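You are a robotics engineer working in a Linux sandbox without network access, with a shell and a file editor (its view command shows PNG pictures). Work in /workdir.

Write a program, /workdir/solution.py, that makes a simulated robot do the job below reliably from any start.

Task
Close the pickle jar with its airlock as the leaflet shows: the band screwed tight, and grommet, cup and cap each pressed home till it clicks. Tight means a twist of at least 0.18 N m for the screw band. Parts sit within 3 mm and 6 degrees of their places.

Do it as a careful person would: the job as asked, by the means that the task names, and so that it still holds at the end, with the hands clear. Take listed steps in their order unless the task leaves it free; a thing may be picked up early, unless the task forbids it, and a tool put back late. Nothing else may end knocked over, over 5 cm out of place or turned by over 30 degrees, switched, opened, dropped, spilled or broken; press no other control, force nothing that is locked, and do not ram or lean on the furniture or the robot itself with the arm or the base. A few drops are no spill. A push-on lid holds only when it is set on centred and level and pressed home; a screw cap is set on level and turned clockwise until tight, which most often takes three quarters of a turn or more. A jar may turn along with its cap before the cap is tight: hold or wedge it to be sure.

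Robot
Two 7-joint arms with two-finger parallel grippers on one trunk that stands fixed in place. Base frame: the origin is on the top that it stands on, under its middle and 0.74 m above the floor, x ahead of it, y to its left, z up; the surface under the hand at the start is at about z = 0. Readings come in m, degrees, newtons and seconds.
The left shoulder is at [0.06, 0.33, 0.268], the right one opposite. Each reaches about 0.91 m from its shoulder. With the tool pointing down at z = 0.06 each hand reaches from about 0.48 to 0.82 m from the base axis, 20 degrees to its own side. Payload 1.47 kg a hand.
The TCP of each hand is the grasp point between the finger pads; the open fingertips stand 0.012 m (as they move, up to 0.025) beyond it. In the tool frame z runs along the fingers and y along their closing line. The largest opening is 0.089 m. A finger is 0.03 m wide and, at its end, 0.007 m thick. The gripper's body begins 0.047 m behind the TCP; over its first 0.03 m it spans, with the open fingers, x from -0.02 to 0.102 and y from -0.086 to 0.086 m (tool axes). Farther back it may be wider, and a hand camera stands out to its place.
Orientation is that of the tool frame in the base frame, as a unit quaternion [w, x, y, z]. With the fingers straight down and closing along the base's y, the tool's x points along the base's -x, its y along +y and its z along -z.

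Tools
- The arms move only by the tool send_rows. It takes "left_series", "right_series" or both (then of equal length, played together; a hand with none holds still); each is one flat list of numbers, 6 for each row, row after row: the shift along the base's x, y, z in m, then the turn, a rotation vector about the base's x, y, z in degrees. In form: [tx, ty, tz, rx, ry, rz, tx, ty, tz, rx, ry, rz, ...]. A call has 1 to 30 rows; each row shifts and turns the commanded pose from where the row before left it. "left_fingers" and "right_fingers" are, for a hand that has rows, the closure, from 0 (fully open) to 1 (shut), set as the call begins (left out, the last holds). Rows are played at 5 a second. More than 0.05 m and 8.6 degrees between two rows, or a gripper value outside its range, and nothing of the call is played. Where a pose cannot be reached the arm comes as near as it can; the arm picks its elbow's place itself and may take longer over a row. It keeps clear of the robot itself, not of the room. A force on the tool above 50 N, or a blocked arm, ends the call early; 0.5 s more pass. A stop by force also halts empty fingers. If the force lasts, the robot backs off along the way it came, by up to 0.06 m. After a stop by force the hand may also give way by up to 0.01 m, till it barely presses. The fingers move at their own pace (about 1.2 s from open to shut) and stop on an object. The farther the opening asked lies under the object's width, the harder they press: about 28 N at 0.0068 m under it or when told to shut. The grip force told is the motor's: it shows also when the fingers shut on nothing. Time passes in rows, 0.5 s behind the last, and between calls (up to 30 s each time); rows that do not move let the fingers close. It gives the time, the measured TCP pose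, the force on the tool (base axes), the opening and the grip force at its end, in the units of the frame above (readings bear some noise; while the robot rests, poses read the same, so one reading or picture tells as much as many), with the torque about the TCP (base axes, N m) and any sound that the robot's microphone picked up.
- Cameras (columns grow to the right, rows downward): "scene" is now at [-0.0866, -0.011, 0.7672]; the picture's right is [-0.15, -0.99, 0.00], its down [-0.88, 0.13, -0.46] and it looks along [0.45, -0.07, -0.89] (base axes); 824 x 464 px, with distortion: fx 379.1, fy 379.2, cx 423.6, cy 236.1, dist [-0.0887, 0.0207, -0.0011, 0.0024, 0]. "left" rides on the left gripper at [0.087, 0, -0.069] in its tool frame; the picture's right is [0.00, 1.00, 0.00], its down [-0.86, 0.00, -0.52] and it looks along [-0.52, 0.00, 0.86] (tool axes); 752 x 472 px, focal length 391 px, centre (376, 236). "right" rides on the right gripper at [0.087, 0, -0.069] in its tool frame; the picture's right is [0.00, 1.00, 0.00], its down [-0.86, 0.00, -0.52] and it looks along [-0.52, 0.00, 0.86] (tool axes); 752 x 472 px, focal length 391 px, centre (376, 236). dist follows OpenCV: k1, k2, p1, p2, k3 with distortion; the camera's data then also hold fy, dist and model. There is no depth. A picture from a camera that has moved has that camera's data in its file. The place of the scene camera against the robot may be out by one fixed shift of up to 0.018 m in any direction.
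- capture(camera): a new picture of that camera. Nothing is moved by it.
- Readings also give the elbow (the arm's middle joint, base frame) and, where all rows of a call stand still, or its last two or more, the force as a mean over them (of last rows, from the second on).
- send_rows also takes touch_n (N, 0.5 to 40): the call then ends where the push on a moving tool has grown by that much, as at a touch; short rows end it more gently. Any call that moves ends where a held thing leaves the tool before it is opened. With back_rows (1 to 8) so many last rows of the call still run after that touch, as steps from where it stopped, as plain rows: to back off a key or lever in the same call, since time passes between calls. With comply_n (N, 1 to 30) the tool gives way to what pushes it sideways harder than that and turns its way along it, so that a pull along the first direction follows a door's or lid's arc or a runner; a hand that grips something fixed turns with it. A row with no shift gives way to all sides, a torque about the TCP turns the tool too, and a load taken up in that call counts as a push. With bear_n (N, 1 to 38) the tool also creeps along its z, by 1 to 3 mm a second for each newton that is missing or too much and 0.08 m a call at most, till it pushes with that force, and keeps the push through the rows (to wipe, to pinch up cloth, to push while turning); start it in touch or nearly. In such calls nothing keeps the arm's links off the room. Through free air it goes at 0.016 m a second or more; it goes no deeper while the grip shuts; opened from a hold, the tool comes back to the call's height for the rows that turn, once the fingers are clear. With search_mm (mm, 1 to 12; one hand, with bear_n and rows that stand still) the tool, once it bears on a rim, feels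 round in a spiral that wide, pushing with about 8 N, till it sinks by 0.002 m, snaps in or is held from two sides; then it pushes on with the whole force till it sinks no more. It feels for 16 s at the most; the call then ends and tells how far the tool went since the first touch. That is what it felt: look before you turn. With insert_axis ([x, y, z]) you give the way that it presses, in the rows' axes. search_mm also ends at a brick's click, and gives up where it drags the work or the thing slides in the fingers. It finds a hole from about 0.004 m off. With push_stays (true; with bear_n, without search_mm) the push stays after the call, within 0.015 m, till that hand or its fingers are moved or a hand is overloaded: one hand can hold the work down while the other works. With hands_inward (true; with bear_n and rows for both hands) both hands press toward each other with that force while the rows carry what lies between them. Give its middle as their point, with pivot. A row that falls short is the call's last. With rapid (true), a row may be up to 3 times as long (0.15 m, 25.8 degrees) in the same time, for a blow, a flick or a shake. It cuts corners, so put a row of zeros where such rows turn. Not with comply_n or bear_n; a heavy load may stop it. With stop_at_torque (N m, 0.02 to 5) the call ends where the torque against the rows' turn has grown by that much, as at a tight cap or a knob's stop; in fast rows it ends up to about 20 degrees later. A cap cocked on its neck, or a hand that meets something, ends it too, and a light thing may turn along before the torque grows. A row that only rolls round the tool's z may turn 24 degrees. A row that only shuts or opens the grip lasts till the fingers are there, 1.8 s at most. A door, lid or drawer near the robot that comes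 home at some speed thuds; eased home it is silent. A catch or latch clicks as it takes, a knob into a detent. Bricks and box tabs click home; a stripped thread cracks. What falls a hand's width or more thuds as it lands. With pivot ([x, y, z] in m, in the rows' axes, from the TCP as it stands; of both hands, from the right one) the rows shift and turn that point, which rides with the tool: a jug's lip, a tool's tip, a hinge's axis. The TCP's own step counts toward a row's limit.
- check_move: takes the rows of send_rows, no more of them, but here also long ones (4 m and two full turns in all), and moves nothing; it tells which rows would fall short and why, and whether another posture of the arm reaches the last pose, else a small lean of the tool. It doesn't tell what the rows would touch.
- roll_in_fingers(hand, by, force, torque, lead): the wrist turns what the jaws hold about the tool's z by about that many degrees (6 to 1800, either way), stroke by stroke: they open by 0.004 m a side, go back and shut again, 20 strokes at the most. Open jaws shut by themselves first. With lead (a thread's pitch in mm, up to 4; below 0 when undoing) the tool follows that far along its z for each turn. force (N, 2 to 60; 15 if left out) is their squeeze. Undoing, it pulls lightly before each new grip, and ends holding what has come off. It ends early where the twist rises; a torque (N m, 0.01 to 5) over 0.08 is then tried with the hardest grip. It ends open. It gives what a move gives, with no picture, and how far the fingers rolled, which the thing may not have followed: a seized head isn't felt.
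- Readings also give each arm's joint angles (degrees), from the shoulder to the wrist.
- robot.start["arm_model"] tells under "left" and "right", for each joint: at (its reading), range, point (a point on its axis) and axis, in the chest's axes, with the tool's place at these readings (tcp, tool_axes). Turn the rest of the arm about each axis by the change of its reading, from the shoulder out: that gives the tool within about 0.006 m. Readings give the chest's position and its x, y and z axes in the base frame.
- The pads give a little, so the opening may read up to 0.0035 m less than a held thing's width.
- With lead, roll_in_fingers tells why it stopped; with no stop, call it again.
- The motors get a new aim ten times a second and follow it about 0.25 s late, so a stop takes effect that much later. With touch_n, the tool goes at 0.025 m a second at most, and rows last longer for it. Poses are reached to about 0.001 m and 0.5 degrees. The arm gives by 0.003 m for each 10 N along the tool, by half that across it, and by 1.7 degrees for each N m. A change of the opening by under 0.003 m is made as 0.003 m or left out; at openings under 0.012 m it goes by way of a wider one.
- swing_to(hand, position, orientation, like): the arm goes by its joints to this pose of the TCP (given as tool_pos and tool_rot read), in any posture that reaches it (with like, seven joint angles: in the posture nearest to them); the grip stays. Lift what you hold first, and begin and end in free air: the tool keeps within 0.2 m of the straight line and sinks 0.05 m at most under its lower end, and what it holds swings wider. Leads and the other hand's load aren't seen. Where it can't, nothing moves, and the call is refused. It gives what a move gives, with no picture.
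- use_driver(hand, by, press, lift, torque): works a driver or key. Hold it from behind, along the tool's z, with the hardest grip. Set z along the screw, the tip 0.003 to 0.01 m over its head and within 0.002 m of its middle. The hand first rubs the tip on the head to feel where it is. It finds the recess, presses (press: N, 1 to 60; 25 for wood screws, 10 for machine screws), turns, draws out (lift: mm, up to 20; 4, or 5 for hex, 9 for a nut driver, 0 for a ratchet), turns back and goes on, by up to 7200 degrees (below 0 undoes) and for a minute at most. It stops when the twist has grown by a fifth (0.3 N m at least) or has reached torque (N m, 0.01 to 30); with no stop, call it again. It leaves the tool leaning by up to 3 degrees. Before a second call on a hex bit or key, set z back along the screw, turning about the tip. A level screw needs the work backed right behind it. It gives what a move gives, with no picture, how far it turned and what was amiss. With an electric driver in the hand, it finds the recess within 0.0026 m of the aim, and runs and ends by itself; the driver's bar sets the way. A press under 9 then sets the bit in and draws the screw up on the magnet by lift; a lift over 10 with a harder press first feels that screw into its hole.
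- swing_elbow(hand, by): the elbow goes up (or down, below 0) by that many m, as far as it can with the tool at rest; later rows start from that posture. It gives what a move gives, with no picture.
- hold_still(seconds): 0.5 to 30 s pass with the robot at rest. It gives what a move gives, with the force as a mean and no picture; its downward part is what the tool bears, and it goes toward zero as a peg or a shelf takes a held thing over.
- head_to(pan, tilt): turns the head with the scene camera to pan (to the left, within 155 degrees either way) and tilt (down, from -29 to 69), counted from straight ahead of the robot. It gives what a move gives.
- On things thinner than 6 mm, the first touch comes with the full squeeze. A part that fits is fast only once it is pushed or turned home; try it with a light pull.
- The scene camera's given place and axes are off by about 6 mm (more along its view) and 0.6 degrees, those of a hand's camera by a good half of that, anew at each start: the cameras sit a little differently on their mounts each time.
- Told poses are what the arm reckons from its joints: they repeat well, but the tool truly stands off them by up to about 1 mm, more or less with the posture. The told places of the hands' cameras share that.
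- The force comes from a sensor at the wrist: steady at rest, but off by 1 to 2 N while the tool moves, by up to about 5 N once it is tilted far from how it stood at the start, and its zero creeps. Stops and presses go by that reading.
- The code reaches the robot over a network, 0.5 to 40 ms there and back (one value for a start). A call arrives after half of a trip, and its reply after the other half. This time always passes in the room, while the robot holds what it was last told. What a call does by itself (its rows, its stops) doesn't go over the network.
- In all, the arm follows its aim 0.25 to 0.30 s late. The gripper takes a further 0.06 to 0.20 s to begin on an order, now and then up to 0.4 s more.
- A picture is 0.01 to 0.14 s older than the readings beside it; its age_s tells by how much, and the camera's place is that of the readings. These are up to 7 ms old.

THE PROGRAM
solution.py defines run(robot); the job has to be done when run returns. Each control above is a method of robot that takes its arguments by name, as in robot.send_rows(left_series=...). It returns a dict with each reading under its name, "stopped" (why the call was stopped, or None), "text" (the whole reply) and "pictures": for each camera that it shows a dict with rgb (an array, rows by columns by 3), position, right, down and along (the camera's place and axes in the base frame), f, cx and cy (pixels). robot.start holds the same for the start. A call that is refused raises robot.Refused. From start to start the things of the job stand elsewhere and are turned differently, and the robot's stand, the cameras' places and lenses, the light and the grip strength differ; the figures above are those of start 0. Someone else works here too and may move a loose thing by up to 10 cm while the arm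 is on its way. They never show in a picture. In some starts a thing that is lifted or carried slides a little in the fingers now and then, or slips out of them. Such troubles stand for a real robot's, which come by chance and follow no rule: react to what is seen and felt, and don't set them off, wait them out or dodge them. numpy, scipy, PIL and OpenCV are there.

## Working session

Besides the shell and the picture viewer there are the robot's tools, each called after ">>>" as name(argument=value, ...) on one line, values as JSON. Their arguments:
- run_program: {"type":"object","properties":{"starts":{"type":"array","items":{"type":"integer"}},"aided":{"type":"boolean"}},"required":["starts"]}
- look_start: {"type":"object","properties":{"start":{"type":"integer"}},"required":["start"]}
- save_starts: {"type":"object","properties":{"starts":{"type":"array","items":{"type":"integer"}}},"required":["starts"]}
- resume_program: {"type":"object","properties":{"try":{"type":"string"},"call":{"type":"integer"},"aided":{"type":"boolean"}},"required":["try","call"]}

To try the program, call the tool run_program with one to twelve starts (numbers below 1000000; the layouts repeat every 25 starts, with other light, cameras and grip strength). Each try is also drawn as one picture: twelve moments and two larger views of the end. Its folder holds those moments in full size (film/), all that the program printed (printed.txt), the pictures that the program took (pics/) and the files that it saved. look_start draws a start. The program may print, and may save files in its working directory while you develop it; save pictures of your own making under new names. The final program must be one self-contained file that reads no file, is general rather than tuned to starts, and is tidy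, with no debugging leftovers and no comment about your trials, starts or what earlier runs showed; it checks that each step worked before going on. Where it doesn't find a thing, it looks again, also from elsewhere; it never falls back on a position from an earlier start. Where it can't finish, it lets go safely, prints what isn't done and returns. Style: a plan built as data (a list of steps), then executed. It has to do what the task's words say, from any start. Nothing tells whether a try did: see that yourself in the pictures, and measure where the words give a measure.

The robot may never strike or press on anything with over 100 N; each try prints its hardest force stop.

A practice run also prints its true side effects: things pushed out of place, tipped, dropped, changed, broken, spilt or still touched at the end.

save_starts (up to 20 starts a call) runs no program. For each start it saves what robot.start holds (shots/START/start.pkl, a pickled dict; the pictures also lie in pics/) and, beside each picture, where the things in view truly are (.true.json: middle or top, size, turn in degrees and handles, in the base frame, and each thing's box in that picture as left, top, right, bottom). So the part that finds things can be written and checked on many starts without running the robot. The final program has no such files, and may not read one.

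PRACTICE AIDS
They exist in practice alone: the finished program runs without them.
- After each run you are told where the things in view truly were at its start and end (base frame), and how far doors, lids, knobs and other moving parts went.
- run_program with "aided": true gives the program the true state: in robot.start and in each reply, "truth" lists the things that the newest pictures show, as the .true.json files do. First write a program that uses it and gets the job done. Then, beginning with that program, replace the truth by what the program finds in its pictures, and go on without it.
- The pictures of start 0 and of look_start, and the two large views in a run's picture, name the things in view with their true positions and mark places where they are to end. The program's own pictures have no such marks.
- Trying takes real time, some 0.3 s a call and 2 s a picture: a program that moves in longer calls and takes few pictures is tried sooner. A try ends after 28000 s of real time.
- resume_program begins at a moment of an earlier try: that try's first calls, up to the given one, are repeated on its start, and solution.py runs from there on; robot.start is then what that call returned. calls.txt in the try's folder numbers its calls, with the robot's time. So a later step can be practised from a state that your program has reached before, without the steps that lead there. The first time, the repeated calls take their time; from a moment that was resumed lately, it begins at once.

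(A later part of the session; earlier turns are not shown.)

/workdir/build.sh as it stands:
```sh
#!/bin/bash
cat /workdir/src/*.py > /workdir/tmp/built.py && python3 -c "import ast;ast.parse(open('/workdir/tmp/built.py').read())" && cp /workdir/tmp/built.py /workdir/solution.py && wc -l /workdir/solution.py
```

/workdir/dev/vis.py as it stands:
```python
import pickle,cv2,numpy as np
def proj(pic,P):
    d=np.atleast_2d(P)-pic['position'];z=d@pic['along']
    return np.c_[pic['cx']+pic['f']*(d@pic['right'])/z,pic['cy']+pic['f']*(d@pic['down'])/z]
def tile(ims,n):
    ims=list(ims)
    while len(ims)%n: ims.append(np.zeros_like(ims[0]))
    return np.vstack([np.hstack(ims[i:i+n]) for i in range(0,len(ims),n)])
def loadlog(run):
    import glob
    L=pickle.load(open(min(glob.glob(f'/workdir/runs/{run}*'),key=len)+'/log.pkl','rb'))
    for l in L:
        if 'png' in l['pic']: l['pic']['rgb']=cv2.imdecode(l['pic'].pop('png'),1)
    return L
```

```bash
cd /workdir; cat src/f_arms.py src/g_look.py; cat dev/rp.py dev/hooks.py dev/solution_drop.py dev/sub.py
```

```text
# ----------------------------------------------------------------------------------------------
# Moving the arms
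# ----------------------------------------------------------------------------------------------
PARKED = np.radians([-150, -14, 0, 112, 0, 82, 0])  # back and outward, so that the shoulder is off the work too


@dataclass
class Load:
    """A part in the hand."""
    part: Part
    hold: Pose      # the part in the tool's axes; its y lies along the closing line
    width: float    # its width where it is gripped, unsqueezed
    closed: float   # the fingers' opening on it
    tries: int = 0  # how often it has been brought to its seat in this hold

    def shape(self):
        return Solid(*self.part.shape.given, squash=self.closed / self.width if self.part.squeeze < 1 else 1)

    def balls(self):
        points = self.hold.to_world(self.shape().hull[::2])
        return np.c_[points, np.full(len(points), MM)]


class Arms:
    """Moves one arm at a time round the things of the scene, while the other is parked."""

    def __init__(self, rig, scene):
        self.rig, self.scene = rig, scene
        self.rng = np.random.default_rng(0)
        self.hand, self.load = "left", None

    def space(self, hand=None, without=None):
        hand = hand or self.hand
        other = self.rig.posture(OTHER[hand]) if hand == self.hand else PARKED
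        return Space(hand, [body.distance for body in self.scene.obstacles(without)], other)

    def pose(self):
        return self.rig.pose(self.hand)

    def posture(self):
        return self.rig.posture(self.hand)

    def balls(self):
        balls = hand_balls(self.rig.width(self.hand))
        return np.vstack([balls, self.load.balls()]) if self.load else balls

    def grips(self, part, width):
        """Whether the fingers hold a part by a wall of some width; a soft part may give."""
        return self.rig.squeeze(self.hand) > 3 and part.squeeze * width - 0.004 < self.rig.width(self.hand) < width + 0.004

    def check_load(self):
        """Raises a setback if the load is gone; fingers that lose their hold for a moment may take it up again."""
        if self.load:
            if not self.grips(self.load.part, self.load.width):
                self.rig.stay(self.hand, 5)
            self.load.closed = self.rig.width(self.hand)
            if not self.grips(self.load.part, self.load.width):
                part, self.load = self.load.part, None
                self.scene.lost[part] = self.pose().p
                raise Setback(f"the {part.name} has slipped out of the fingers")

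    def switch_to(self, hand):
        if hand != self.hand:
            self.park()
            self.hand = hand

    def park(self):
        if np.abs(self.posture() - PARKED).max() > 0.2 and not self.travel(PARKED):
            raise Setback(f"the {self.hand} arm finds no way to its rest")

    def travel(self, goal):
        """Swings to a posture, planning anew where the arm strays; tells whether it got there."""
        for attempt in range(4):
            if attempt == 2:
                self.back_out()
            routes = list(islice(self.space().routes(self.posture(), goal, self.balls(), self.rng), attempt + 1))
            if not routes:
                return False
            route = routes[-1]
            try:
                arrived = self.rig.swing_through(self.hand, route)
            finally:
                self.check_load()
            if arrived:
                return True
        return False

    def back_out(self):
        """Takes the hand a little way toward open space in a straight line."""
        way = SHOULDER[self.hand] + [0.3, 0, 0.1] - self.pose().p
        for shift in (0.08 * unit(way), 0.05 * UP, 0.04 * unit(way)):
            if self.can_glide(self.pose().shifted(shift), margin=0.01):
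                self.glide(self.pose().shifted(shift))
                break

    def can_glide(self, goal, without=None, margin=0.0):
        return self.space(without=without).line(self.posture(), goal, self.balls(), margin) is not None

    def glide(self, goal, step=0.025, **options):
        """Moves the tool in a straight line; tells whether a touch ended the move."""
        if self.space().line(self.posture(), goal, NO_BALLS) is None:
            raise Setback(f"the {self.hand} arm has no room for a straight move")
        for _ in range(2):
            stopped = self.rig.line(self.hand, goal, step, **options)
            self.check_load()
            if stopped or norm(self.pose().p - goal.p) < 1.3 * MM:
                break
        if not (stopped and "touch_n" in options) and norm(self.pose().p - goal.p) > 4 * MM:
            raise Setback(f"the {self.hand} hand fell short: {stopped}")
        return bool(stopped)

    def rise_to(self, level, way=UP):
        """Goes along a way till the hand and its load are above a level, as far as there is room."""
        balls = self.balls()
        need = level - (self.pose().to_world(balls[:, :3])[:, 2] - balls[:, 3]).min()
        for length in np.linspace(need, 0, 6)[:-1] if need > 2 * MM else ():
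            goal = self.pose().shifted(way * length)
            if self.can_glide(goal):
                self.glide(goal)
                break


# ----------------------------------------------------------------------------------------------
# Looking
# ----------------------------------------------------------------------------------------------
SURVEY = (("left", 0.0), ("left", 0.22), ("left", 0.45), ("right", -0.55), ("right", -0.33), ("right", -0.1))


def aimed(target, bearing, slant, distance):
    """The tool's pose from which its camera looks at a point, slanting from the vertical toward a bearing."""
    R = turn(UP, bearing) @ turn(EY, angle_between(NOMINAL_MOUNT.axis, UP) - slant) @ TOOL_DOWN
    return Pose(target - R @ (NOMINAL_MOUNT.p + distance * NOMINAL_MOUNT.axis), R)


class Eyes:
    """Takes the hands' cameras to good places and keeps the scene up to date."""

    def __init__(self, arms):
        self.arms, self.rig, self.scene = arms, arms.rig, arms.scene
        self.mounts = {hand: (NOMINAL_MOUNT, 0.0) for hand in HANDS}
        self.casts = {}

    def own_screens(self, hand, q):
        other = self.rig.posture(OTHER[hand]) if hand == self.arms.hand else PARKED
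        balls = np.vstack([whole_arm(hand, q)[:len(ARM_BALLS)], whole_arm(OTHER[hand], other), MAST_BALLS])
        return [Body(Balls(balls), standing([0, 0, 0]))]

    def load_screen(self, tool):
        load = self.arms.load
        return [Body(load.shape(), tool @ load.hold)] if load else []

    def view(self, hand, tool, q):
        return View(tool, self.mounts[hand][0], self.rig.width(hand), self.rig.robot.start["pictures"][hand],
                    self.own_screens(hand, q) + self.load_screen(tool))

    def picture(self, of_load=False):
        hand, tool = self.arms.hand, self.arms.pose()
        shot, width = self.rig.robot.capture(camera=hand)["pictures"][hand], self.rig.width(hand)
        if hand not in self.casts:
            self.casts[hand] = Picture(shot, tool.p, NOMINAL_MOUNT, width).colour_cast()
        if self.mounts[hand][1] < 0.9 and width > 0.06 and not self.arms.load:
            measured = measure_mount(Picture(shot, tool.p, NOMINAL_MOUNT, width))
            self.mounts[hand] = max(self.mounts[hand], measured, key=lambda mount: mount[1])
        screens = self.own_screens(hand, self.arms.posture()) + ([] if of_load else self.load_screen(tool))
        return Picture(shot, tool.p, self.mounts[hand][0], width, screens, self.casts[hand])

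    def free_hands(self):
        return (self.arms.hand,) if self.arms.load else HANDS

    def standpoints(self, hand, poses, most=4.0):
        """Cost, pose and posture for those of some poses that a hand can take with room to spare."""
        space, near = self.arms.space(hand), self.rig.posture(hand)
        balls = self.arms.balls() if hand == self.arms.hand else hand_balls(OPEN)
        return [(cost + 0.4 * (hand != self.arms.hand), pose, q) for pose in poses if space.tool_gap(pose, balls) > 0.012
                for cost, q in space.postures(pose, near, 1) if cost < most]

    def go_and_look(self, hand, q):
        self.arms.switch_to(hand)
        return self.picture() if self.arms.travel(q) else None

    def overlook(self, hand, place, bearing=0.0):
        """A wide picture of the table round a place, if the hand can get to take one."""
        poses = [aimed(place, bearing + more, slant, 0.42) for more in (0, -40, 40) for slant in (12, 25)]
        for _, _, q in (self.standpoints(hand, poses[:1], 1.5) + sorted(self.standpoints(hand, poses[1:], 1.5), key=first))[:3]:
            picture = self.go_and_look(hand, q)
            if picture:
                return [picture]
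        return []

    def survey(self, anew=False):
        """Looks over the whole table, from other places if it is done anew, and notes what stands where."""
        pictures = []
        for hand, y in SURVEY if self.arms.hand == "left" else SURVEY[::-1]:
            if hand in self.free_hands():
                x, aside, bearing = self.arms.rng.uniform([0.08, -0.1, -70], [0.42, 0.1, 70]) if anew else (0.29, 0, 0)
                pictures += self.overlook(hand, np.array([x, y + aside, 0]), bearing)
        scene = self.scene
        if not (anew and scene.leaflet):
            scene.find_leaflet(pictures)
        scene.update_jar(pictures)
        if not (anew and scene.boards):
            scene.find_boards(pictures)
        for part in PARTS:
            if part not in scene.mounted and not (self.arms.load and self.arms.load.part is part):
                scene.update_part(part, pictures)

    def look_at(self, body, screens, count=2, distance=0.26, hands=()):
        """Pictures of a body from clearly different sides."""
        options = []
        for hand in hands or self.free_hands():
            poses = [aimed(body.pose.p, bearing, slant, distance) for bearing in range(0, 360, 30) for slant in (10, 28, 44)]
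            options += [(cost, hand, q, self.view(hand, pose, q)) for cost, pose, q in self.standpoints(hand, poses)]
        if not options:
            return []
        shown = np.array([len(Outline(body, view, screens)) for *_, view in options])
        costs = np.array([cost for cost, *_ in options]) + 3 * (1 - shown / max(shown.max(), 1))
        costs += self.arms.rng.uniform(0, 0.15, len(costs))
        pictures = []
        for _ in range(min(count + 3, len(options))):
            k = costs.argmin()
            costs[k] = np.inf
            picture = self.go_and_look(*options[k][1:3])
            if picture:
                pictures.append(picture)
                if len(pictures) == count:
                    break
                apart = np.array([angle_between(view.camera.axis, picture.camera.axis) for *_, view in options])
                costs += 4 * np.maximum(0, 1 - apart / 45) + np.array([hand != self.arms.hand for _, hand, *_ in options])
        return pictures

    def locate_jar(self):
        """Makes sure of the jar's place."""
        scene = self.scene
        for attempt in range(5):
            if scene.jar and attempt < 2:
                before, scene.jar_is_sure = scene.jar, False
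                scene.update_jar(self.look_at(scene.tower(), scene.leaflet, distance=0.26 + 0.06 * attempt))
                if scene.jar_is_sure and norm(scene.jar.p - before.p) < 0.03:
                    return
            else:
                self.survey(anew=True)
                if scene.jar_is_sure:
                    return
        raise Setback("the jar is not to be seen")

    def locate(self, part):
        """The pose of a loose part, from near by; it is searched for if it isn't where it was."""
        scene = self.scene
        for attempt in range(6):
            if part in scene.loose:
                before = scene.loose[part]
                pictures = self.look_at(Body(part.shape, before), scene.screens(part), 2 + (before.tilt > 10 or attempt > 0))
                scene.update_jar(pictures)
                if attempt == 0 and scene.has_been_rearranged(pictures):
                    self.survey()
                    continue
                if scene.update_part(part, pictures) and norm(scene.loose[part].p - before.p) < 0.025:
                    scene.review(pictures, part)
                    if not scene.jar_is_sure:
                        self.locate_jar()
                    return scene.loose[part]
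                if scene.loose[part] is before:
                    scene.lost[part] = scene.loose.pop(part).p
            elif part in scene.lost:
                place = scene.lost.pop(part) * [1, 1, 0]
                hand = self.arms.hand
                scene.update_part(part, self.overlook(hand, place, -40) + self.overlook(hand, place, 40))
            else:
                self.survey(anew=True)
        raise Setback(f"the {part.name} is not to be seen")

    def peer_at(self, body, screens):
        """Pictures of a body under the hand from its left and right, if may be without turning the tool."""
        arms, home = self.arms, self.arms.pose()
        space, balls, q = arms.space(), arms.balls(), arms.posture()
        side = unit(home.R[:, 1] * [1, 1, 0])
        ahead, pictures = np.cross(side, UP), []
        for sign in (1, -1):
            options = []
            for x, y, z in product(np.arange(-0.12, 0.13, 0.03), (0.045, 0.025), (0, 0.03, 0.06, 0.12)):
                pose = home.shifted(x * ahead + sign * y * side + z * UP)
                view = View(pose, self.mounts[arms.hand][0], self.rig.width(arms.hand),
                            self.rig.robot.start["pictures"][arms.hand], self.load_screen(pose))
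                steepness = unit(view.camera.p - body.pose.p)[2]
                options.append((len(Outline(body, view, screens)) * np.clip(steepness, 0.25, 0.85) * (0.7 + 7 * y), pose))
            for merit, pose in sorted(options, key=first, reverse=True)[:25]:
                there = merit > 5 and space.line(q, pose, balls, 0.008)
                if there and arms.can_glide(pose, margin=0.008) and space.line(there[0], home, balls):
                    arms.glide(pose)
                    pictures.append(self.picture())
                    break
        if not pictures:
            pictures = self.look_at(body, screens, hands=[arms.hand])
            if not arms.travel(q):
                raise Setback("the hand finds no way back over the jar")
        return pictures

    def measure_hold(self):
        """Sees how the load lies between the fingers; it may have slid down or swung about their closing line."""
        load, picture = self.arms.load, self.picture(of_load=True)
        shape, expected = load.shape(), picture.tool @ load.hold
        slack = leeway((2.5, .5, 6) if expected.tilt < 35 else (4, .5, 4), (.01, 8, .01))
        steady = fit(Body(shape, expected), [picture], leeway((.5, .5, .8), (.01, .2, .01)), swell=0.8 * MM)
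        slid = [fit(Body(shape, expected.turned(turn(expected.R[:, 1], swing))), [picture], slack, reach=9 * MM,
                    swell=0.008 * shape.radius) for swing in (0, -14, 14, -28, 28)]
        seen = max([steady] + slid, key=lambda result: result.support - 0.04 * (result is not steady)
                   - 0.006 * angle_between(result.pose.axis, expected.axis) - 10 * norm(result.pose.p - expected.p))
        if seen.support > 0.35:
            load.hold = picture.tool.inverse() @ mouth_as_seen(load.part, seen.pose, [picture])
        return seen.support > 0.35
"""replay helpers for full runs"""
from vt import *
from t_scene import TN
np.set_printoptions(precision=1,suppress=True,linewidth=160)
class Run:
    def __init__(s,run):
        s.L=loadlog(run);f=f'/workdir/tmp/rp_{run}.pkl';L=s.L
        S=[l for l in L if l['tag']=='/survey/survey']
        s.casts={h:pic_of([l for l in S if l['hand']==h][0]).colour_cast() for h in HANDS}
        if not os.path.exists(f):
            M={h:max((measure_mount(pic_of(l)) for l in [l for l in S if l['hand']==h][:2]),key=lambda r:r[1])[0] for h in HANDS}
            sc=Scene();P=[pic_of(l,M,s.casts) for l in S]
            sc.find_leaflet(P);sc.update_jar(P);sc.find_boards(P)
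            for p in PARTS: sc.update_part(p,P)
            pickle.dump(dict(M={h:(m.p,m.R) for h,m in M.items()},jar=(sc.jar.p,sc.jar.R),leaf=[(b.shape.half*2,b.pose.p,b.pose.R) for b in sc.leaflet],boards=[(b.shape is BOARD,b.pose.p,b.pose.R) for b in sc.boards],loose={p.name:(v.p,v.R) for p,v in sc.loose.items()}),open(f,'wb'))
        s.d=pickle.load(open(f,'rb'));s.M={h:Pose(*v) for h,v in s.d['M'].items()}
    def scene(s,upto=None,sc=None):
        d=s.d;sc=sc or Scene()
        sc.jar=Pose(*d['jar']);sc.jar_is_sure=True;sc.leaflet=[Body(Block(*h),Pose(p,R)) for h,p,R in d['leaf']]
        sc.boards=[Body(BOARD if b else SOCKET,Pose(p,R)) for b,p,R in d['boards']];sc.loose={p:Pose(*d['loose'][p.name]) for p in PARTS if p.name in d['loose']}
        for p in PARTS[:PARTS.index(upto) if upto else 0]:
            sc.mount(p)
            if p is BAND: sc.mounted[p]-=.007
        return sc
    def entries(s,a,b): return [l for l in s.L if a<=l['call']<=b]
    def pics(s,a,b): return [pic_of(l,s.M,s.casts) for l in s.entries(a,b)]
    def truth(s,part,a,b): return next(t for l in s.entries(a,b) if (t:=tget(l,TN[part.name])))
    def job(s,upto=None):
        class R: start={**{h+'_joint angles':np.degrees(PARKQ) for h in HANDS},**{h+'_width':OPEN for h in HANDS},'pictures':{l['hand']:l['pic'] for l in s.L}}
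        job=Job(R());s.scene(upto,job.scene);job.eyes.mounts={h:(s.M[h],1) for h in HANDS};return job
def desc(k): return f"{k.hand} cost {k.cost:.1f} lean {angle_between(k.grasp.tool.axis,-UP)*np.sign(k.grasp.tool.R[2,0]):.0f} at {k.grasp.tool.p*1000} g{k.grasp.cost:.1f} open {k.opening:.3f} q {np.degrees(k.posture).round()}"
def restore(l,job=None):
    """scene (and job) as it was at a logged picture"""
    st=l['state'];sc=job.scene if job else Scene();N={p.name:p for p in PARTS}
    sc.jar=st['jar'] and Pose(*st['jar']);sc.jar_is_sure=True;sc.leaflet=[Body(Block(*h),Pose(p,R)) for h,p,R in st['leaf']]
    sc.boards=[Body(BOARD if b else SOCKET,Pose(p,R)) for b,p,R in st['boards']];sc.loose={N[k]:Pose(*v) for k,v in st['loose'].items()};sc.mounted={N[k]:v for k,v in st['mounted'].items()}
    if job:
        job.rig.state.update(l['read']);job.arms.hand=l['hand'];job.eyes.mounts={h:(Pose(*m),1) for h,m in st['M'].items()}
        job.arms.load=st['load'] and Load(N[st['load'][0]],Pose(*st['load'][1]),*st['load'][2:])
    return sc
def pic(l): return pic_of(l,{h:Pose(*m) for h,m in l['state']['M'].items()},l['state']['casts'])
def job_at(L,call):
    l=[l for l in L if l['call']<=call][-1]
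    class R: start={'pictures':{x['hand']:x['pic'] for x in L}}
    job=Job(R());restore(l,job);return job
def between_calls(L,a,b): return [l for l in L if a<=l['call']<=b]
"""dev wrapper: runs src with logging"""
import sys,pickle,time,traceback,glob,os
sys.path.insert(0,'/workdir/dev')
import numpy as np,cv2
np.set_printoptions(precision=1,suppress=True,linewidth=170)
TN={'guard':'pickle guard','seal':'rubber seal','lid':'airlock lid','band':'screw band','grommet':'rubber grommet','cup':'airlock cup','bell':'floating bell','cap':'vented cap'}
def install(G):
    LOG=[];S=dict(truth={},fresh={},job=None,tag='',calls=0,limit=1000,t0=time.process_time())
    norm=G['norm']
    def P(*a): 
        j=S['job'];print(f"[{S['calls']}|{j.rig.state['time_s']:.0f}]",*a,flush=True,file=OUT)
    OUT=open('log.txt','w');NOTE=[]
    def note(*a): P(*a);NOTE.append(f"[{S['calls']}] "+' '.join(map(str,a))[:150])
    G['print']=note
    def snapshot():
        j=S['job'];sc=j.scene;f=lambda p:p and (p.p,p.R);ld=j.arms.load
        return dict(jar=f(sc.jar),leaf=[(b.shape.half*2,*f(b.pose)) for b in sc.leaflet],boards=[(b.shape is G['BOARD'],*f(b.pose)) for b in sc.boards],loose={p.name:f(v) for p,v in sc.loose.items()},
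            mounted={p.name:h for p,h in sc.mounted.items()},M={h:f(m[0]) for h,m in j.eyes.mounts.items()},casts=dict(j.eyes.casts),load=ld and (ld.part.name,f(ld.hold),ld.width,ld.closed))
    class Proxy:
        def __init__(s,r): s.r=r;s.start=r.start;s.Refused=r.Refused
        def __getattr__(s,n):
            f=getattr(s.r,n)
            def g(**k):
                try: r=f(**k)
                except s.r.Refused as e:
                    P('   refused',n,str(e)[:90]);raise
                S['calls']+=1
                if S['calls']>S['limit']: raise RuntimeError('call limit')
                if n=='capture':
                    S['fresh']={t['name']:t for t in r.get('truth') or []};S['truth'].update(S['fresh'])
                    rig=S['job'].rig;pic=dict(r['pictures'][k['camera']]);pic['png']=cv2.imencode('.jpg',pic.pop('rgb'),[1,97,cv2.IMWRITE_JPEG_SAMPLING_FACTOR,cv2.IMWRITE_JPEG_SAMPLING_FACTOR_444])[1]
                    LOG.append(dict(tag=S['tag'],call=S['calls'],hand=k['camera'],pic=pic,read={a:b for a,b in rig.state.items() if a not in('pictures','text','truth','arm_model')},truth=r.get('truth'),state=snapshot()))
                elif n=='send_rows' and (r['stopped'] or r.get('heard') or 'bear_n' in k or 'bear_down' in S['tag']):
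                    h=S['job'].hand
                    P('   rows',{a:b for a,b in k.items() if 'series' not in a and 'axis' not in a},'p',np.array(r[h+'_tool_pos'])*1000,'F',r[h+'_force'],'Mz',r[h+'_moment'][2],'w',r[h+'_width'],r.get('heard') or '',(r['stopped'] or '').split('; the comm')[0][-70:])
                elif r.get('heard') or r.get('stopped'): P('   ',n,r.get('heard'),r.get('stopped'))
                return r
            return g
    def err(name,pose,fresh=False):
        t=S['fresh' if fresh else 'truth'].get(TN.get(name,name))
        if pose is None: return 'NONE'+(f" true {np.array(t['centre'])*1000} {t['tilt']}" if t else '')
        if t is None: return f'{pose.p*1000} tilt {pose.tilt:.0f}'
        return f"err {(pose.p-t['centre'])*1000} tilt {pose.tilt:.0f}/{t['tilt']}"
    def wrap(cls,name,after=None,before=None):
        f=getattr(G[cls],name)
        def g(self,*a,**k):
            old=S['tag'];S['tag']=old+'/'+name+''.join(':'+x.name for x in a if isinstance(x,G['Part']))
            try:
                if before: before(self,*a)
                t=time.process_time();r=f(self,*a,**k)
                S['dt']=time.process_time()-t
                if after: after(self,r,*a)
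                return r
            finally: S['tag']=old
        setattr(G[cls],name,g);return f,g
    fits=[];fit0=G['fit']
    def fit(*a,**k):
        r=fit0(*a,**k);fits.append(r);del fits[:-8];return r
    G['fit']=fit
    def sup(k=-1): return f'sup {fits[k].support:.2f} n {fits[k].count}'
    i0=G['Job'].__init__
    def init(self,robot): S['job']=self;i0(self,robot)
    G['Job'].__init__=init
    def jar(sc): 
        t=S['truth'].get('pickle jar');return 'jar None' if sc.jar is None else f"jar {sc.jar.p[:2]*1000} sure {sc.jar_is_sure}"+(f" err {(sc.jar.p-t['centre'])[:2]*1000} yaw {t.get('yaw')}" if t else '')
    wrap('Eyes','survey',lambda s,r,*a:P('survey',jar(s.scene),[p.name for p in G['PARTS'] if p not in s.scene.loose and p not in s.scene.mounted],len(s.scene.boards),{h:round(m[1],2) for h,m in s.mounts.items()}))
    wrap('Eyes','locate_jar',lambda s,r:P('locate_jar',jar(s.scene)))
    wrap('Eyes','locate',lambda s,r,p:P('LOCATE',p.name,r.p*1000,err(p.name,r)))
    wrap('Eyes','measure_hold',lambda s,r:P(' hold',r,err(s.arms.load.part.name,s.arms.pose()@s.arms.load.hold,True),'in tool',s.arms.load.hold.p*1000,sup(-6),'slid %.2f'%max(f.support for f in fits[-5:])))
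    def picks(s,r,part,*a):
        if not r: return P(' NO PICKS')
        k=r[0];t=k.pose@k.grasp.tool
        P(f" picks {len(r)} {S['dt']:.0f}s {k.hand} cost {k.cost:.1f} lean {G['angle_between'](k.grasp.tool.axis,-G['UP'])*np.sign(k.grasp.tool.R[2,0]):.0f} at",k.grasp.tool.p*1000,f'w {k.grasp.width:.3f} open {k.opening:.3f} q',np.degrees(k.posture).round())
    wrap('Planner','picks',picks)
    wrap('Scene','refit',lambda s,r,part,*a:S['tag'].endswith('take:'+part.name+'/refit:'+part.name) and P(' hover',err(part.name,r,True),sup()))
    wrap('Job','see_on_jar',lambda s,r,part:P(' see',part and part.name,r is not None,err(part.name if part else 'pickle jar',fits[-1].pose,True),'off',(fits[-1].pose.p-s.scene.on_jar(s.scene.mounted.get(part,part.seat) if part else .1283).p)*1000,sup(),'tower',sup(-2)))
    wrap('Scene','has_been_rearranged',lambda s,r,*a:r and note('REARRANGED'))
    wrap('Job','feel_to',lambda s,r,*a:P(' felt, left %.1f'%(r*1000)))
    def swung(s,r,hand,q,*a):
        if not r or np.abs(s.posture(hand)-q).max()>.5: P('   swing',r,'asked',np.degrees(q).round(),'got',np.degrees(s.posture(hand)).round())
    wrap('Rig','swing',swung)
    wrap('Arms','travel',lambda s,r,b:not r and P('   NO TRAVEL',np.degrees(s.posture()).round(),np.degrees(b).round()))
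    wrap('Arms','glide',lambda s,r,g,*a:not r and norm(s.pose().p-g.p)>.0013 and P('   resid',(s.pose().p-g.p)*1000,np.degrees(s.posture()).round()))
    wrap('Job','tighten',lambda s,r,*a:P(' twist %.2f'%r))
    for n in('take','set_on','lay_down','bear_down'): wrap('Job',n)
    for n in('mount','press','screw','survey','check'):
        f,g=wrap('Job',n,before=lambda s,*a,n=n:P('==',n,*[x.name for x in a[:1]],'cpu %.0f'%(time.process_time()-S['t0'])))
        for st in G['PLAN']:
            if st.action is f: st.action=g
    def run(robot,prepare=None):
        try:
            if prepare: prepare(G,S)
            G['run'](Proxy(robot))
        except Exception: traceback.print_exc(file=OUT);NOTE.append(traceback.format_exc()[-160:])
        finally:
            pickle.dump(LOG,open('log.pkl','wb'));OUT.close()
            print('\n'.join([n.replace('Setback while trying to ','') for n in NOTE if 'slipped' not in n and 'DROP' not in n and 'tight at' not in n][-4:]))
    return run
import sys
sys.path.insert(0,'/workdir/dev')
import numpy as np,hooks,load
G=load.load()
_run=hooks.install(G)
def prepare(G,S):
    Job,turn,UP=G['Job'],G['turn'],G['UP'];set_on=Job.set_on;done=set();st={}
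    S['limit']=1300
    def dropping(self,part):
        if 'rng' not in st:
            st['rng']=np.random.default_rng(int(self.rig.robot.start['pictures']['left']['rgb'].sum()));st['which']=set(st['rng'].choice(8,4,replace=False))
        rng=st['rng'];arms=self.arms
        if part not in done and G['PARTS'].index(part) in st['which']:
            done.add(part);here=arms.pose();f=rng.choice([rng.uniform(0,1),1.0],p=[.75,.25]);a=rng.uniform(-45,45)
            goal=here.shifted((self.scene.jar.p-here.p)*[1,1,0]*f+rng.normal(0,.006,3)*[1,1,0])
            for g in(goal.turned(turn(goal.R[:,1],a)),goal.turned(turn(goal.R[:,1],a/2)),goal,here.turned(turn(goal.R[:,1],a)),here):
                if arms.can_glide(g,margin=.005): arms.glide(g);break
            self.rig.fingers(self.hand,arms.load.width+.006);self.rig.stay(self.hand,5)
            G['print']('DROP',part.name,'f %.1f a %.0f'%(f,a));arms.check_load()
        return set_on(self,part)
    Job.set_on=dropping
def run(robot): _run(robot,prepare)
def sub(f,a,b,n=1):
    f='/workdir/'+f;s=open(f).read();assert a in s,(f,a);assert n==0 or s.count(a)==n,(f,a,s.count(a));open(f,'w').write(s.replace(a,b))
def between(f,a,b,new):
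    f='/workdir/'+f;s=open(f).read();i=s.index(a);j=s.index(b,i) if b else len(s);open(f,'w').write(s[:i]+new+s[j:])
```

```bash
cd /workdir; ./build.sh; for s in 1000 1001 1009 1020; do echo "=== $s"; grep -n -A14 "DROP" runs/037_start$s/log.txt | cut -c1-200 | tail -22; done
```

```text
2170 /workdir/solution.py
=== 1000
20-[76|167]  felt, left 0.4
21-[78|171] == mount guard cpu 28
22-[91|189] LOCATE guard [343.3 307.9  10.3] err [ 0.3 -0.1 -0.7] tilt 0/0
23-[91|189]  picks 48 1s left cost 0.8 lean 0 at [ 0.   0.  24.4] w 0.012 open 0.030 q [  13.  -35.   -8.  157.   -6.   57. -156.]
24-[95|198]  hover err [ 0.1  0.1 -0.5] tilt 0/0 sup 0.69 n 196
25-[97|205]  felt, left 0.6
--
39:[136|264] DROP seal f 0.7 a -28
40-[137|265] Setback while trying to set the seal on: the seal has slipped out of the fingers
41-[137|265] == mount seal cpu 39
42-[149|285] LOCATE seal [300.6 -42.   21.1] err [-0.4  0.  -1.9] tilt 75/75
43-[149|285]  NO PICKS
44-[149|285]  NO PICKS
45-[149|285] Setback while trying to set the seal on: no hand can get at the seal
46-[150|290] == mount seal cpu 44
47-[160|306] LOCATE seal [300.8 -41.7  21.2] err [-0.2  0.3 -1.8] tilt 75/75
48-[160|306]  NO PICKS
49-[160|306]  NO PICKS
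50-[160|306] Setback while trying to set the seal on: no hand can get at the seal
51-[161|311] == mount seal cpu 50
52-[169|323] LOCATE seal [300.7 -42.1  21.2] err [-0.3 -0.1 -1.8] tilt 75/75
53-[169|323]  NO PICKS
=== 1001
20-[78|160]  hold True err [0.3 0.6 0.2] tilt 0/0 in tool [-0.9 -0.1 24.2] sup 0.53 n 176 slid 0.56
21-[80|165]  felt, left 0.2
22-[87|171]  see guard True err [ 0.1 -0.3 -0.2] tilt 0/0 off [ 0.6 -0.8 -0.2] sup 0.56 n 313 tower sup 0.57 n 891
23-[87|171] == mount seal cpu 30
24-[91|175] LOCATE seal [212.6 354.5  13.7] err [ 0.6  0.5 -0.3] tilt 0/0
25-[91|175]  picks 34 2s left cost 3.4 lean 0 at [ 0.   0.  24.1] w 0.048 open 0.066 q [ 86. -68. -61. 170. 122. -73. -59.]
--
30:[111|206] DROP seal f 1.0 a 26
31-[112|208] Setback while trying to set the seal on: the seal has slipped out of the fingers
32-[112|208] == mount seal cpu 34
33-[127|233] LOCATE seal [330.5 265.1   3.7] err [119.5 -88.9 -65.3] tilt 180/0
34-[127|233]  NO PICKS
35-[127|233]  NO PICKS
36-[127|233] Setback while trying to set the seal on: no hand can get at the seal
37-[128|237] == mount seal cpu 39
38-[135|246] LOCATE seal [330.6 265.    3.7] err [119.6 -89.  -65.3] tilt 180/0
39-[135|246]  NO PICKS
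40-[135|246]  NO PICKS
41-[135|246] Setback while trying to set the seal on: no hand can get at the seal
42-[136|250] == mount seal cpu 43
43-[144|260] LOCATE seal [330.5 265.    3.7] err [119.5 -89.  -65.3] tilt 180/0
44-[144|260]  NO PICKS
=== 1009
20:[70|143] DROP seal f 1.0 a -25
21-[71|145] Setback while trying to set the seal on: the seal has slipped out of the fingers
22-[71|145] == mount seal cpu 30
23-[83|160] LOCATE seal [ 283.3 -247.2    9.9] err [ 1.3 -0.2 -0.1] tilt 166/166
24-[83|160]  NO PICKS
25-[83|160]  NO PICKS
26-[89|171] LOCATE grommet [ 340.6 -276.3    8.4] err [ 0.6 -0.3 -0.6] tilt 0/0
27-[89|171]  picks 38 1s right cost 0.1 lean 0 at [ 0.   0.  23.3] w 0.023 open 0.041 q [ 11. -34.  -0. 158.  -0.  56. -49.]
28-[93|181]  hover err [ 0.4 -0.4 -0.6] tilt 0/0 sup 0.82 n 102
29-[95|188]  felt, left 0.7
30-[98|192]  hold True err [ 0.  -0.2 -0.8] tilt 0/0 in tool [-0.7  0.1 23.4] sup 0.56 n 114 slid 0.60
31-[102|206]  felt, left 0.5
32-[104|209] == mount seal cpu 39
33-[111|222] LOCATE seal [ 283.  -246.9   10.1] err [1.  0.1 0.1] tilt 167/166
34-[111|222]  NO PICKS
=== 1020
21:[71|140] DROP seal f 0.9 a 43
22-[72|142] Setback while trying to set the seal on: the seal has slipped out of the fingers
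23-[72|142] == mount seal cpu 29
24-[93|182] survey jar [ 274.9 -212.4] sure True err [-1.1 -0.4] yaw -98.0 [] 3 {'left': 0.93, 'right': 0.96}
25-[102|204] LOCATE seal [ 360.  -204.2    3.9] err [-0.  -0.2 -0.1] tilt 180/180
26-[102|204]  NO PICKS
27-[102|204]  NO PICKS
28-[102|204] Setback while trying to set the seal on: no hand can get at the seal
29-[103|208] == mount seal cpu 45
30-[113|223] LOCATE seal [ 360.  -203.9    3.9] err [ 0.   0.1 -0.1] tilt 180/180
31-[113|223]  NO PICKS
32-[113|223]  NO PICKS
33-[113|223] Setback while trying to set the seal on: no hand can get at the seal
34-[114|228] == mount seal cpu 50
35-[124|243] LOCATE seal [ 360.2 -203.8    3.9] err [ 0.2  0.2 -0.1] tilt 180/180
```

```bash
cd /workdir; for s in 1003 1004 1007 1014 1018 1022; do echo "=== $s"; grep -E "DROP|Setback|LOCATE|NO PICKS|While|Not done|closed" runs/037_start$s/log.txt | cut -c1-150 | awk '/DROP/{p=1} p' | head -24; done
```

```text
=== 1003
[106|190] DROP lid f 0.1 a 9
[107|192] Setback while trying to set the lid on: the lid has slipped out of the fingers
[118|206] LOCATE lid [244.5  64.8  18.7] err [ 0.5 -0.2 -0.3] tilt 0/0
[149|252] LOCATE band [232.  177.2  18.4] err [-0.   0.2 -0.6] tilt 0/0
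[162|277] DROP band f 0.4 a 19
[163|279] Setback while trying to set the band on: the band has slipped out of the fingers
[175|296] LOCATE band [160.6 -38.5   8.3] err [ 0.6  0.5 -0.7] tilt 0/0
[245|428] LOCATE grommet [ 297.3 -427.4    8.2] err [ 0.3 -0.4 -0.8] tilt 0/0
[293|494] LOCATE cup [ 272.9 -353.8   28.8] err [ 0.9 -0.8 -0.2] tilt 90/91
[350|598] LOCATE bell [ 242.8 -480.7   25.1] err [ 0.8  0.3 -0.9] tilt 0/0
[363|623] DROP bell f 0.6 a -40
[364|625] Setback while trying to set the bell on: the bell has slipped out of the fingers
[375|646] LOCATE bell [ 328.3 -323.5   10.3] err [-0.7 -0.5  0.3] tilt 90/90
[398|713] Setback while trying to set the bell on: the bell does not go down on its seat
[411|742] Setback while trying to set the bell on: the bell does not go down on its seat
[434|787] LOCATE bell [352.6 152.4  10.3] err [0.6 0.4 0.3] tilt 90/88
[471|856] LOCATE cap [ 248.1 -609.8   14.6] err [ 0.1 -0.8 -0.4] tilt 25/26
[485|886] DROP cap f 0.9 a -27
[486|888] Setback while trying to set the cap on: the cap has slipped out of the fingers
[497|914] LOCATE cap [ 317.7 -301.9   22. ] err [ 0.7  0.1 -0. ] tilt 90/90
[558|1015] The jar is closed with its airlock.
=== 1004
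[106|197] DROP lid f 0.8 a -6
[107|198] Setback while trying to set the lid on: the lid has slipped out of the fingers
[117|216] LOCATE lid [184.4 -47.6  12.4] err [ 0.4  0.4 -1.6] tilt 20/20
[161|283] LOCATE band [252.1 241.9  18.4] err [ 1.1 -0.1 -0.6] tilt 0/0
[183|329] DROP band f 0.2 a 7
[184|331] Setback while trying to set the band on: the band has slipped out of the fingers
[194|345] LOCATE band [252.7 190.   18.2] err [-0.3  1.  -0.8] tilt 0/0
[262|477] LOCATE grommet [ 342.2 -320.6    8.2] err [ 0.2  0.4 -0.8] tilt 0/0
[310|550] LOCATE cup [ 310.7 -407.2   18.8] err [-0.3 -0.2 -0.2] tilt 90/90
[323|579] DROP cup f 1.0 a -10
[324|580] Setback while trying to set the cup on: the cup has slipped out of the fingers
[336|601] LOCATE cup [ 174.9 -333.7   18.8] err [-0.1  0.3 -0.2] tilt 90/90
[336|601]  NO PICKS
[336|601]  NO PICKS
[336|601] Setback while trying to set the cup on: no hand can get at the cup
[344|616] LOCATE cup [ 174.8 -333.6   18.8] err [-0.2  0.4 -0.2] tilt 90/90
[344|616]  NO PICKS
[344|616]  NO PICKS
[344|616] Setback while trying to set the cup on: no hand can get at the cup
[352|631] LOCATE cup [ 175.  -333.7   18.9] err [-0.   0.3 -0.1] tilt 90/90
[352|631]  NO PICKS
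[352|631]  NO PICKS
[352|631] Setback while trying to set the cup on: no hand can get at the cup
[360|646] LOCATE cup [ 174.9 -333.5   18.8] err [-0.1  0.5 -0.2] tilt 90/90
=== 1007
[73|134] DROP seal f 0.1 a 21
[74|135] Setback while trying to set the seal on: the seal has slipped out of the fingers
[84|156] LOCATE seal [186.6  81.3  13.9] err [-0.4  0.3 -0.1] tilt 0/0
[114|199] LOCATE lid [209.5 146.9  18.9] err [-0.5 -0.1 -0.1] tilt 0/0
[127|225] DROP lid f 0.8 a 38
[128|227] Setback while trying to set the lid on: the lid has slipped out of the fingers
[142|247] LOCATE lid [180.5  36.9  18.9] err [ 0.5 -0.1 -0.1] tilt 0/0
[182|312] LOCATE band [221.4 227.7  18.4] err [ 0.4 -0.3 -0.6] tilt 0/0
[259|455] LOCATE grommet [ 266.1 -403.8    8.4] err [ 0.1  0.2 -0.6] tilt 0/0
[272|480] DROP grommet f 1.0 a 3
[273|481] Setback while trying to set the grommet on: the grommet has slipped out of the fingers
[283|504] LOCATE grommet [ 379.6 -474.5    8.5] err [-0.4  0.5 -0.5] tilt 180/180
[283|504]  NO PICKS
[293|526] Setback while trying to set the grommet on: there is no place to lay the grommet
[293|526] Setback while trying to set the grommet on: there is no place to lay the grommet
[293|526] Setback while trying to set the grommet on: there is no place to lay the grommet
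[293|526] Setback while trying to set the grommet on: there is no place to lay the grommet
[293|526] Setback while trying to set the grommet on: there is no place to lay the grommet
[293|526] Setback while trying to set the grommet on: there is no place to lay the grommet
[293|526] Setback while trying to set the grommet on: there is no place to lay the grommet
[293|526] While finishing: there is no place to lay the grommet
[296|532] Not done: set the grommet on; press the grommet home; set the cup on; press the cup home; set the bell on; set the cap on; press the cap hom
=== 1014
[116|215] DROP lid f 1.0 a -44
[117|216] Setback while trying to set the lid on: the lid has slipped out of the fingers
[178|340] Setback while trying to set the lid on: the lid is not to be seen
[223|420] Setback while trying to set the lid on: the lid is not to be seen
[269|510] Setback while trying to set the lid on: the lid is not to be seen
[315|595] Setback while trying to set the lid on: the lid is not to be seen
[363|689] Setback while trying to set the lid on: the lid is not to be seen
[407|769] Setback while trying to set the lid on: the lid is not to be seen
[449|847] Setback while trying to set the lid on: the lid is not to be seen
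[454|858] Not done: set the lid on; set the band on; screw the band tight; set the grommet on; press the grommet home; set the cup on; press the cup h
=== 1018
[122|216] DROP lid f 0.7 a -22
[123|217] Setback while trying to set the lid on: the lid has slipped out of the fingers
[135|239] LOCATE lid [ 68.  -49.2   8.9] err [ 0.  -0.2 -0.1] tilt 0/0
[135|239]  NO PICKS
[135|239]  NO PICKS
[135|239] Setback while trying to set the lid on: no hand can get at the lid
[142|253] LOCATE lid [ 68.6 -49.    8.9] err [ 0.6 -0.  -0.1] tilt 0/0
[142|253]  NO PICKS
[142|253]  NO PICKS
[142|253] Setback while trying to set the lid on: no hand can get at the lid
[147|260] LOCATE lid [ 68.3 -49.1   8.9] err [ 0.3 -0.1 -0.1] tilt 0/0
[147|260]  NO PICKS
[147|260]  NO PICKS
[147|260] Setback while trying to set the lid on: no hand can get at the lid
[152|268] LOCATE lid [ 68.4 -49.3   8.9] err [ 0.4 -0.3 -0.1] tilt 0/0
[152|268]  NO PICKS
[152|268]  NO PICKS
[152|268] Setback while trying to set the lid on: no hand can get at the lid
[157|275] LOCATE lid [ 68.5 -49.2   8.9] err [ 0.5 -0.2 -0.1] tilt 0/0
[157|275]  NO PICKS
[157|275]  NO PICKS
[157|275] Setback while trying to set the lid on: no hand can get at the lid
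[163|283] LOCATE lid [ 68.  -49.    8.9] err [ 0.  -0.  -0.1] tilt 0/0
[163|283]  NO PICKS
=== 1022
[42|95] DROP guard f 0.6 a 39
[43|96] Setback while trying to set the guard on: the guard has slipped out of the fingers
[54|111] LOCATE guard [271.6 -10.1  20.1] err [-0.4 -0.1 -0.9] tilt 131/130
[54|111]  NO PICKS
[77|160] LOCATE guard [ 152.8 -115.1   10.5] err [-0.2 -0.1 -0.5] tilt 0/0
[81|168] Setback while trying to set the guard on: the guard is no longer where it was
[95|191] LOCATE guard [153.3 -30.4  10.5] err [ 0.3 -0.4 -0.5] tilt 0/0
[127|239] LOCATE seal [252.9  56.3  13.9] err [-0.1 -0.7 -0.1] tilt 0/0
[158|283] LOCATE lid [248.7 136.2  18.9] err [-0.3  0.2 -0.1] tilt 0/0
[189|328] LOCATE band [243.4 218.5  18.5] err [-0.6  0.5 -0.5] tilt 0/0
[202|354] DROP band f 0.7 a -42
[203|356] Setback while trying to set the band on: the band has slipped out of the fingers
[214|373] LOCATE band [180.3   5.1   8.4] err [ 0.3  0.1 -0.6] tilt 180/180
[214|373]  NO PICKS
[236|426] LOCATE band [381.5  92.6  27.6] err [-0.5 -0.4 -0.4] tilt 90/90
[308|563] LOCATE grommet [ 313.7 -370.8    8.5] err [-0.3  0.2 -0.5] tilt 0/0
[321|589] DROP grommet f 0.4 a 13
[322|591] Setback while trying to set the grommet on: the grommet has slipped out of the fingers
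[334|614] LOCATE grommet [ 407.2 -437.7    8.4] err [ 93.2 -66.7 -55.6] tilt 180/0
[334|614]  NO PICKS
[334|614]  NO PICKS
[334|614] Setback while trying to set the grommet on: no hand can get at the grommet
[341|629] LOCATE grommet [ 407.3 -437.3    8.4] err [ 93.3 -66.3 -55.6] tilt 180/0
[341|629]  NO PICKS
```

```bash
cd /workdir; echo natural slips:; grep -l "slipped" runs/03[3-6]*/log.txt | while read f; do echo $f; grep -B3 -A3 "slipped" $f | cut -c1-170; done | head -90
```

```text
natural slips:
runs/035_start11/log.txt
[80|144]  hold True err [-0.6  0.6  0.3] tilt 23/23 in tool [-0.4  0.  24.9] sup 0.63 n 233 slid 0.64
[82|147]    resid [ 1.3 -0.1  0.8] [ 43.   0.   1. 122.  17.  76.  53.]
[83|147]     swing_to None stopped (right hand): the held thing left the tool; the commanded pose is now the measured one
[83|149] Setback while trying to set the seal on: the seal has slipped out of the fingers
[83|149] == mount seal cpu 23
[104|188] survey jar [ 231.6 -161.3] sure True err [-0.4  0.7] yaw -171.0 ['seal'] 3 {'left': 0.93, 'right': 0.95}
[123|223] survey jar [ 231.9 -161.4] sure True err [-0.1  0.6] yaw -171.0 ['seal'] 3 {'left': 0.93, 'right': 0.95}
runs/035_start5/log.txt
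[381|656]  picks 48 1s right cost 2.2 lean -15 at [ 0.8 -0.  19.5] w 0.044 open 0.062 q [-56. -25.   1. 152.   1.  53. 127.]
[386|666]  hover err [-0.3 -0.3  0.6] tilt 16/15 sup 0.60 n 214
[388|673]  felt, left 0.6
[390|677] Setback while trying to set the cap on: the cap has slipped out of the fingers
[391|679] == mount cap cpu 68
[416|710] survey jar [ 179.5 -201. ] sure True err [ 1.5 -1. ] yaw 22.0 ['cap'] 3 {'left': 0.92, 'right': 0.93}
[433|740] survey jar [ 178.6 -201.2] sure True err [ 0.6 -1.2] yaw 22.0 ['cap'] 3 {'left': 0.92, 'right': 0.93}
runs/036_start17/log.txt
[365|645]  hover err [-0.4 -0.5 -0.4] tilt 0/0 sup 0.61 n 211
[367|652]  felt, left 0.9
[369|653]    rows {} p [ 296.2 -549.2   81.5] F [0.0, 0.0, 0.0] Mz 0.0 w 0.0333  stopped in row 7 (right hand): the held thing left the tool
[370|657] Setback while trying to set the cap on: the cap has slipped out of the fingers
[371|659] == mount cap cpu 87
[381|678] LOCATE cap [ 294.8 -558.3    6.5] err [-0.2 -0.3 -0.5] tilt 0/0
[381|678]  picks 12 0s right cost 1.1 lean 0 at [-6.   0.  20.1] w 0.044 open 0.062 q [-42. -22.  -2. 150.  -1.  52.   2.]
```

```bash
cd /workdir; cat dev/vt.py dev/load.py; cat > dev/t20.py <<'E'
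from rp import *
ims=[]
for run,call in (('037_start1000',149),('037_start1020',102),('037_start1004',336),('037_start1018',135),('037_start1014',150),('037_start1009',83)):
    L=loadlog(run);l=[l for l in L if l['call']<=call][-1]
    im=l['pic']['rgb'] if 'rgb' in l['pic'] else cv2.imdecode(l['pic']['png'],1)
    ims.append(im[:,:,::-1]);print(run,l['call'],l['tag'])
cv2.imwrite('/workdir/tmp/a.png',np.vstack([np.hstack(ims[k:k+2]) for k in (0,2,4)]))
E
cd dev; OMP_NUM_THREADS=1 python3 t20.py
```

```text
from common import *
from vis import tile,loadlog
import json,os
def mount_from(x): return NOMINAL_MOUNT@Pose(np.array(x[3:6]),from_rotvec(x[:3]))
CAL0={h:mount_from(x) for h,x in pickle.load(open('/workdir/runs/011_start0/cal.pkl','rb')).items()}
def pic_of(l,mounts=None,casts=None):
    h=l['hand'];q={k:np.radians(l['read'][k+'_joint angles']) for k in HANDS}
    robot=[Body(Balls(np.vstack([whole_arm(h,q[h])[:len(ARM_BALLS)],whole_arm(OTHER[h],q[OTHER[h]]),MAST_BALLS])),standing([0,0,0]))]
    return Picture(l['pic'],l['read'][h+'_tool_pos'],(mounts or {}).get(h,NOMINAL_MOUNT),l['read'][h+'_width'],robot,(casts or {}).get(h,0.))
def draw(pic,bodies,centre,half=90,s=4,screens=(),shift=(0,0),gamma=.8,text=''):
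    c=np.round(pic.project(np.array(centre))).astype(int)
    M=np.array([[s,0,-(c[0]-half)*s],[0,s,-(c[1]-half)*s]],float)
    im=cv2.warpAffine(pic.rgb[...,::-1].copy(),M,(int(2*half*s),int(2*half*s)),flags=cv2.INTER_CUBIC);im=(255*(im.clip(0,255)/255)**gamma).astype(np.uint8)
    for b in bodies:
        o=Outline(b,pic,screens)
        for u in o.pixels+shift:
            v=M@np.r_[u,1];cv2.circle(im,(int(v[0]*16),int(v[1]*16)),14,(255,255,0),-1,cv2.LINE_AA,4)
    cv2.putText(im,text,(3,14),0,.45,(255,255,255))
    return im
def show(ims,n): cv2.imwrite('/workdir/tmp/a.png',tile(ims,n))
def mvec(m):
    d=NOMINAL_MOUNT.inverse()@m;return np.r_[np.degrees(to_rotvec(d.R)),d.p*1000]
STARTS=(26,29,34,36,39,43)
def mounts_of(L):
    out={}
    for h in HANDS:
        ls=[l for l in L if l['hand']==h and l['tag'].startswith(('survey','fingers'))][:2]
        out[h]=max((measure_mount(pic_of(l)) for l in ls),key=lambda r:r[1])[0]
    return out
def tget(l,name): return next((t for t in l['truth'] if t['name']==name),None)
def at(p,axis=UP): return Pose(np.array(p,float),align(UP,unit(axis)))
ALL=[f'025_start{n}' for n in STARTS]+[f'026_start{n}' for n in (52,53,56,58,60,62,65,66,69,71,73,74)]
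SH={'pickle guard':Solid((0,19.55,0,3.1),(0,5.9,0,20.2),(0,5.1,0,21)),'rubber seal':Solid((17,19.3,0,7.7),(17,24,5.3,7.7)),
'airlock lid':Solid((7.85,16,0,7),(7.85,24,4.2,7),(7.85,12.85,0,17.9)),'screw band':Solid((25,27.4,0,16.9),(18.35,27.4,15.2,16.9)),
'rubber grommet':Solid((4.8,6.8,0,16.8),(4.8,11.4,8.1,16.8)),'floating bell':Solid((6.7,10.35,0,30.4),(0,10.35,28,30.4)),
'vented cap':Solid((19.4,22.05,0,11.9),(0,21.25,9.4,13)),'airlock cup':Solid((0,4.3,0,22),(0,19,20.2,22.2),(17.2,19,20.2,68))}
def load_run(run):
    L=loadlog(run);f=f'/workdir/tmp/mounts_{run}.pkl'
    if os.path.exists(f): M={h:Pose(*v) for h,v in pickle.load(open(f,'rb')).items()}
    else: M=mounts_of(L);pickle.dump({h:(m.p,m.R) for h,m in M.items()},open(f,'wb'))
    return L,M
import glob
def load(*extra):
    ns={'__name__':'__main__'}
    for f in sorted(glob.glob('/workdir/src/*.py')):
        exec(compile(open(f).read(),f,'exec'),ns)
    return ns
037_start1000 149 /mount:seal/locate:seal
037_start1020 102 /mount:seal/locate:seal
037_start1004 336 /mount:cup/locate:cup
037_start1018 135 /mount:lid/locate:lid
037_start1014 147 /mount:lid/locate:lid/survey
037_start1009 83 /mount:seal/locate:seal
```

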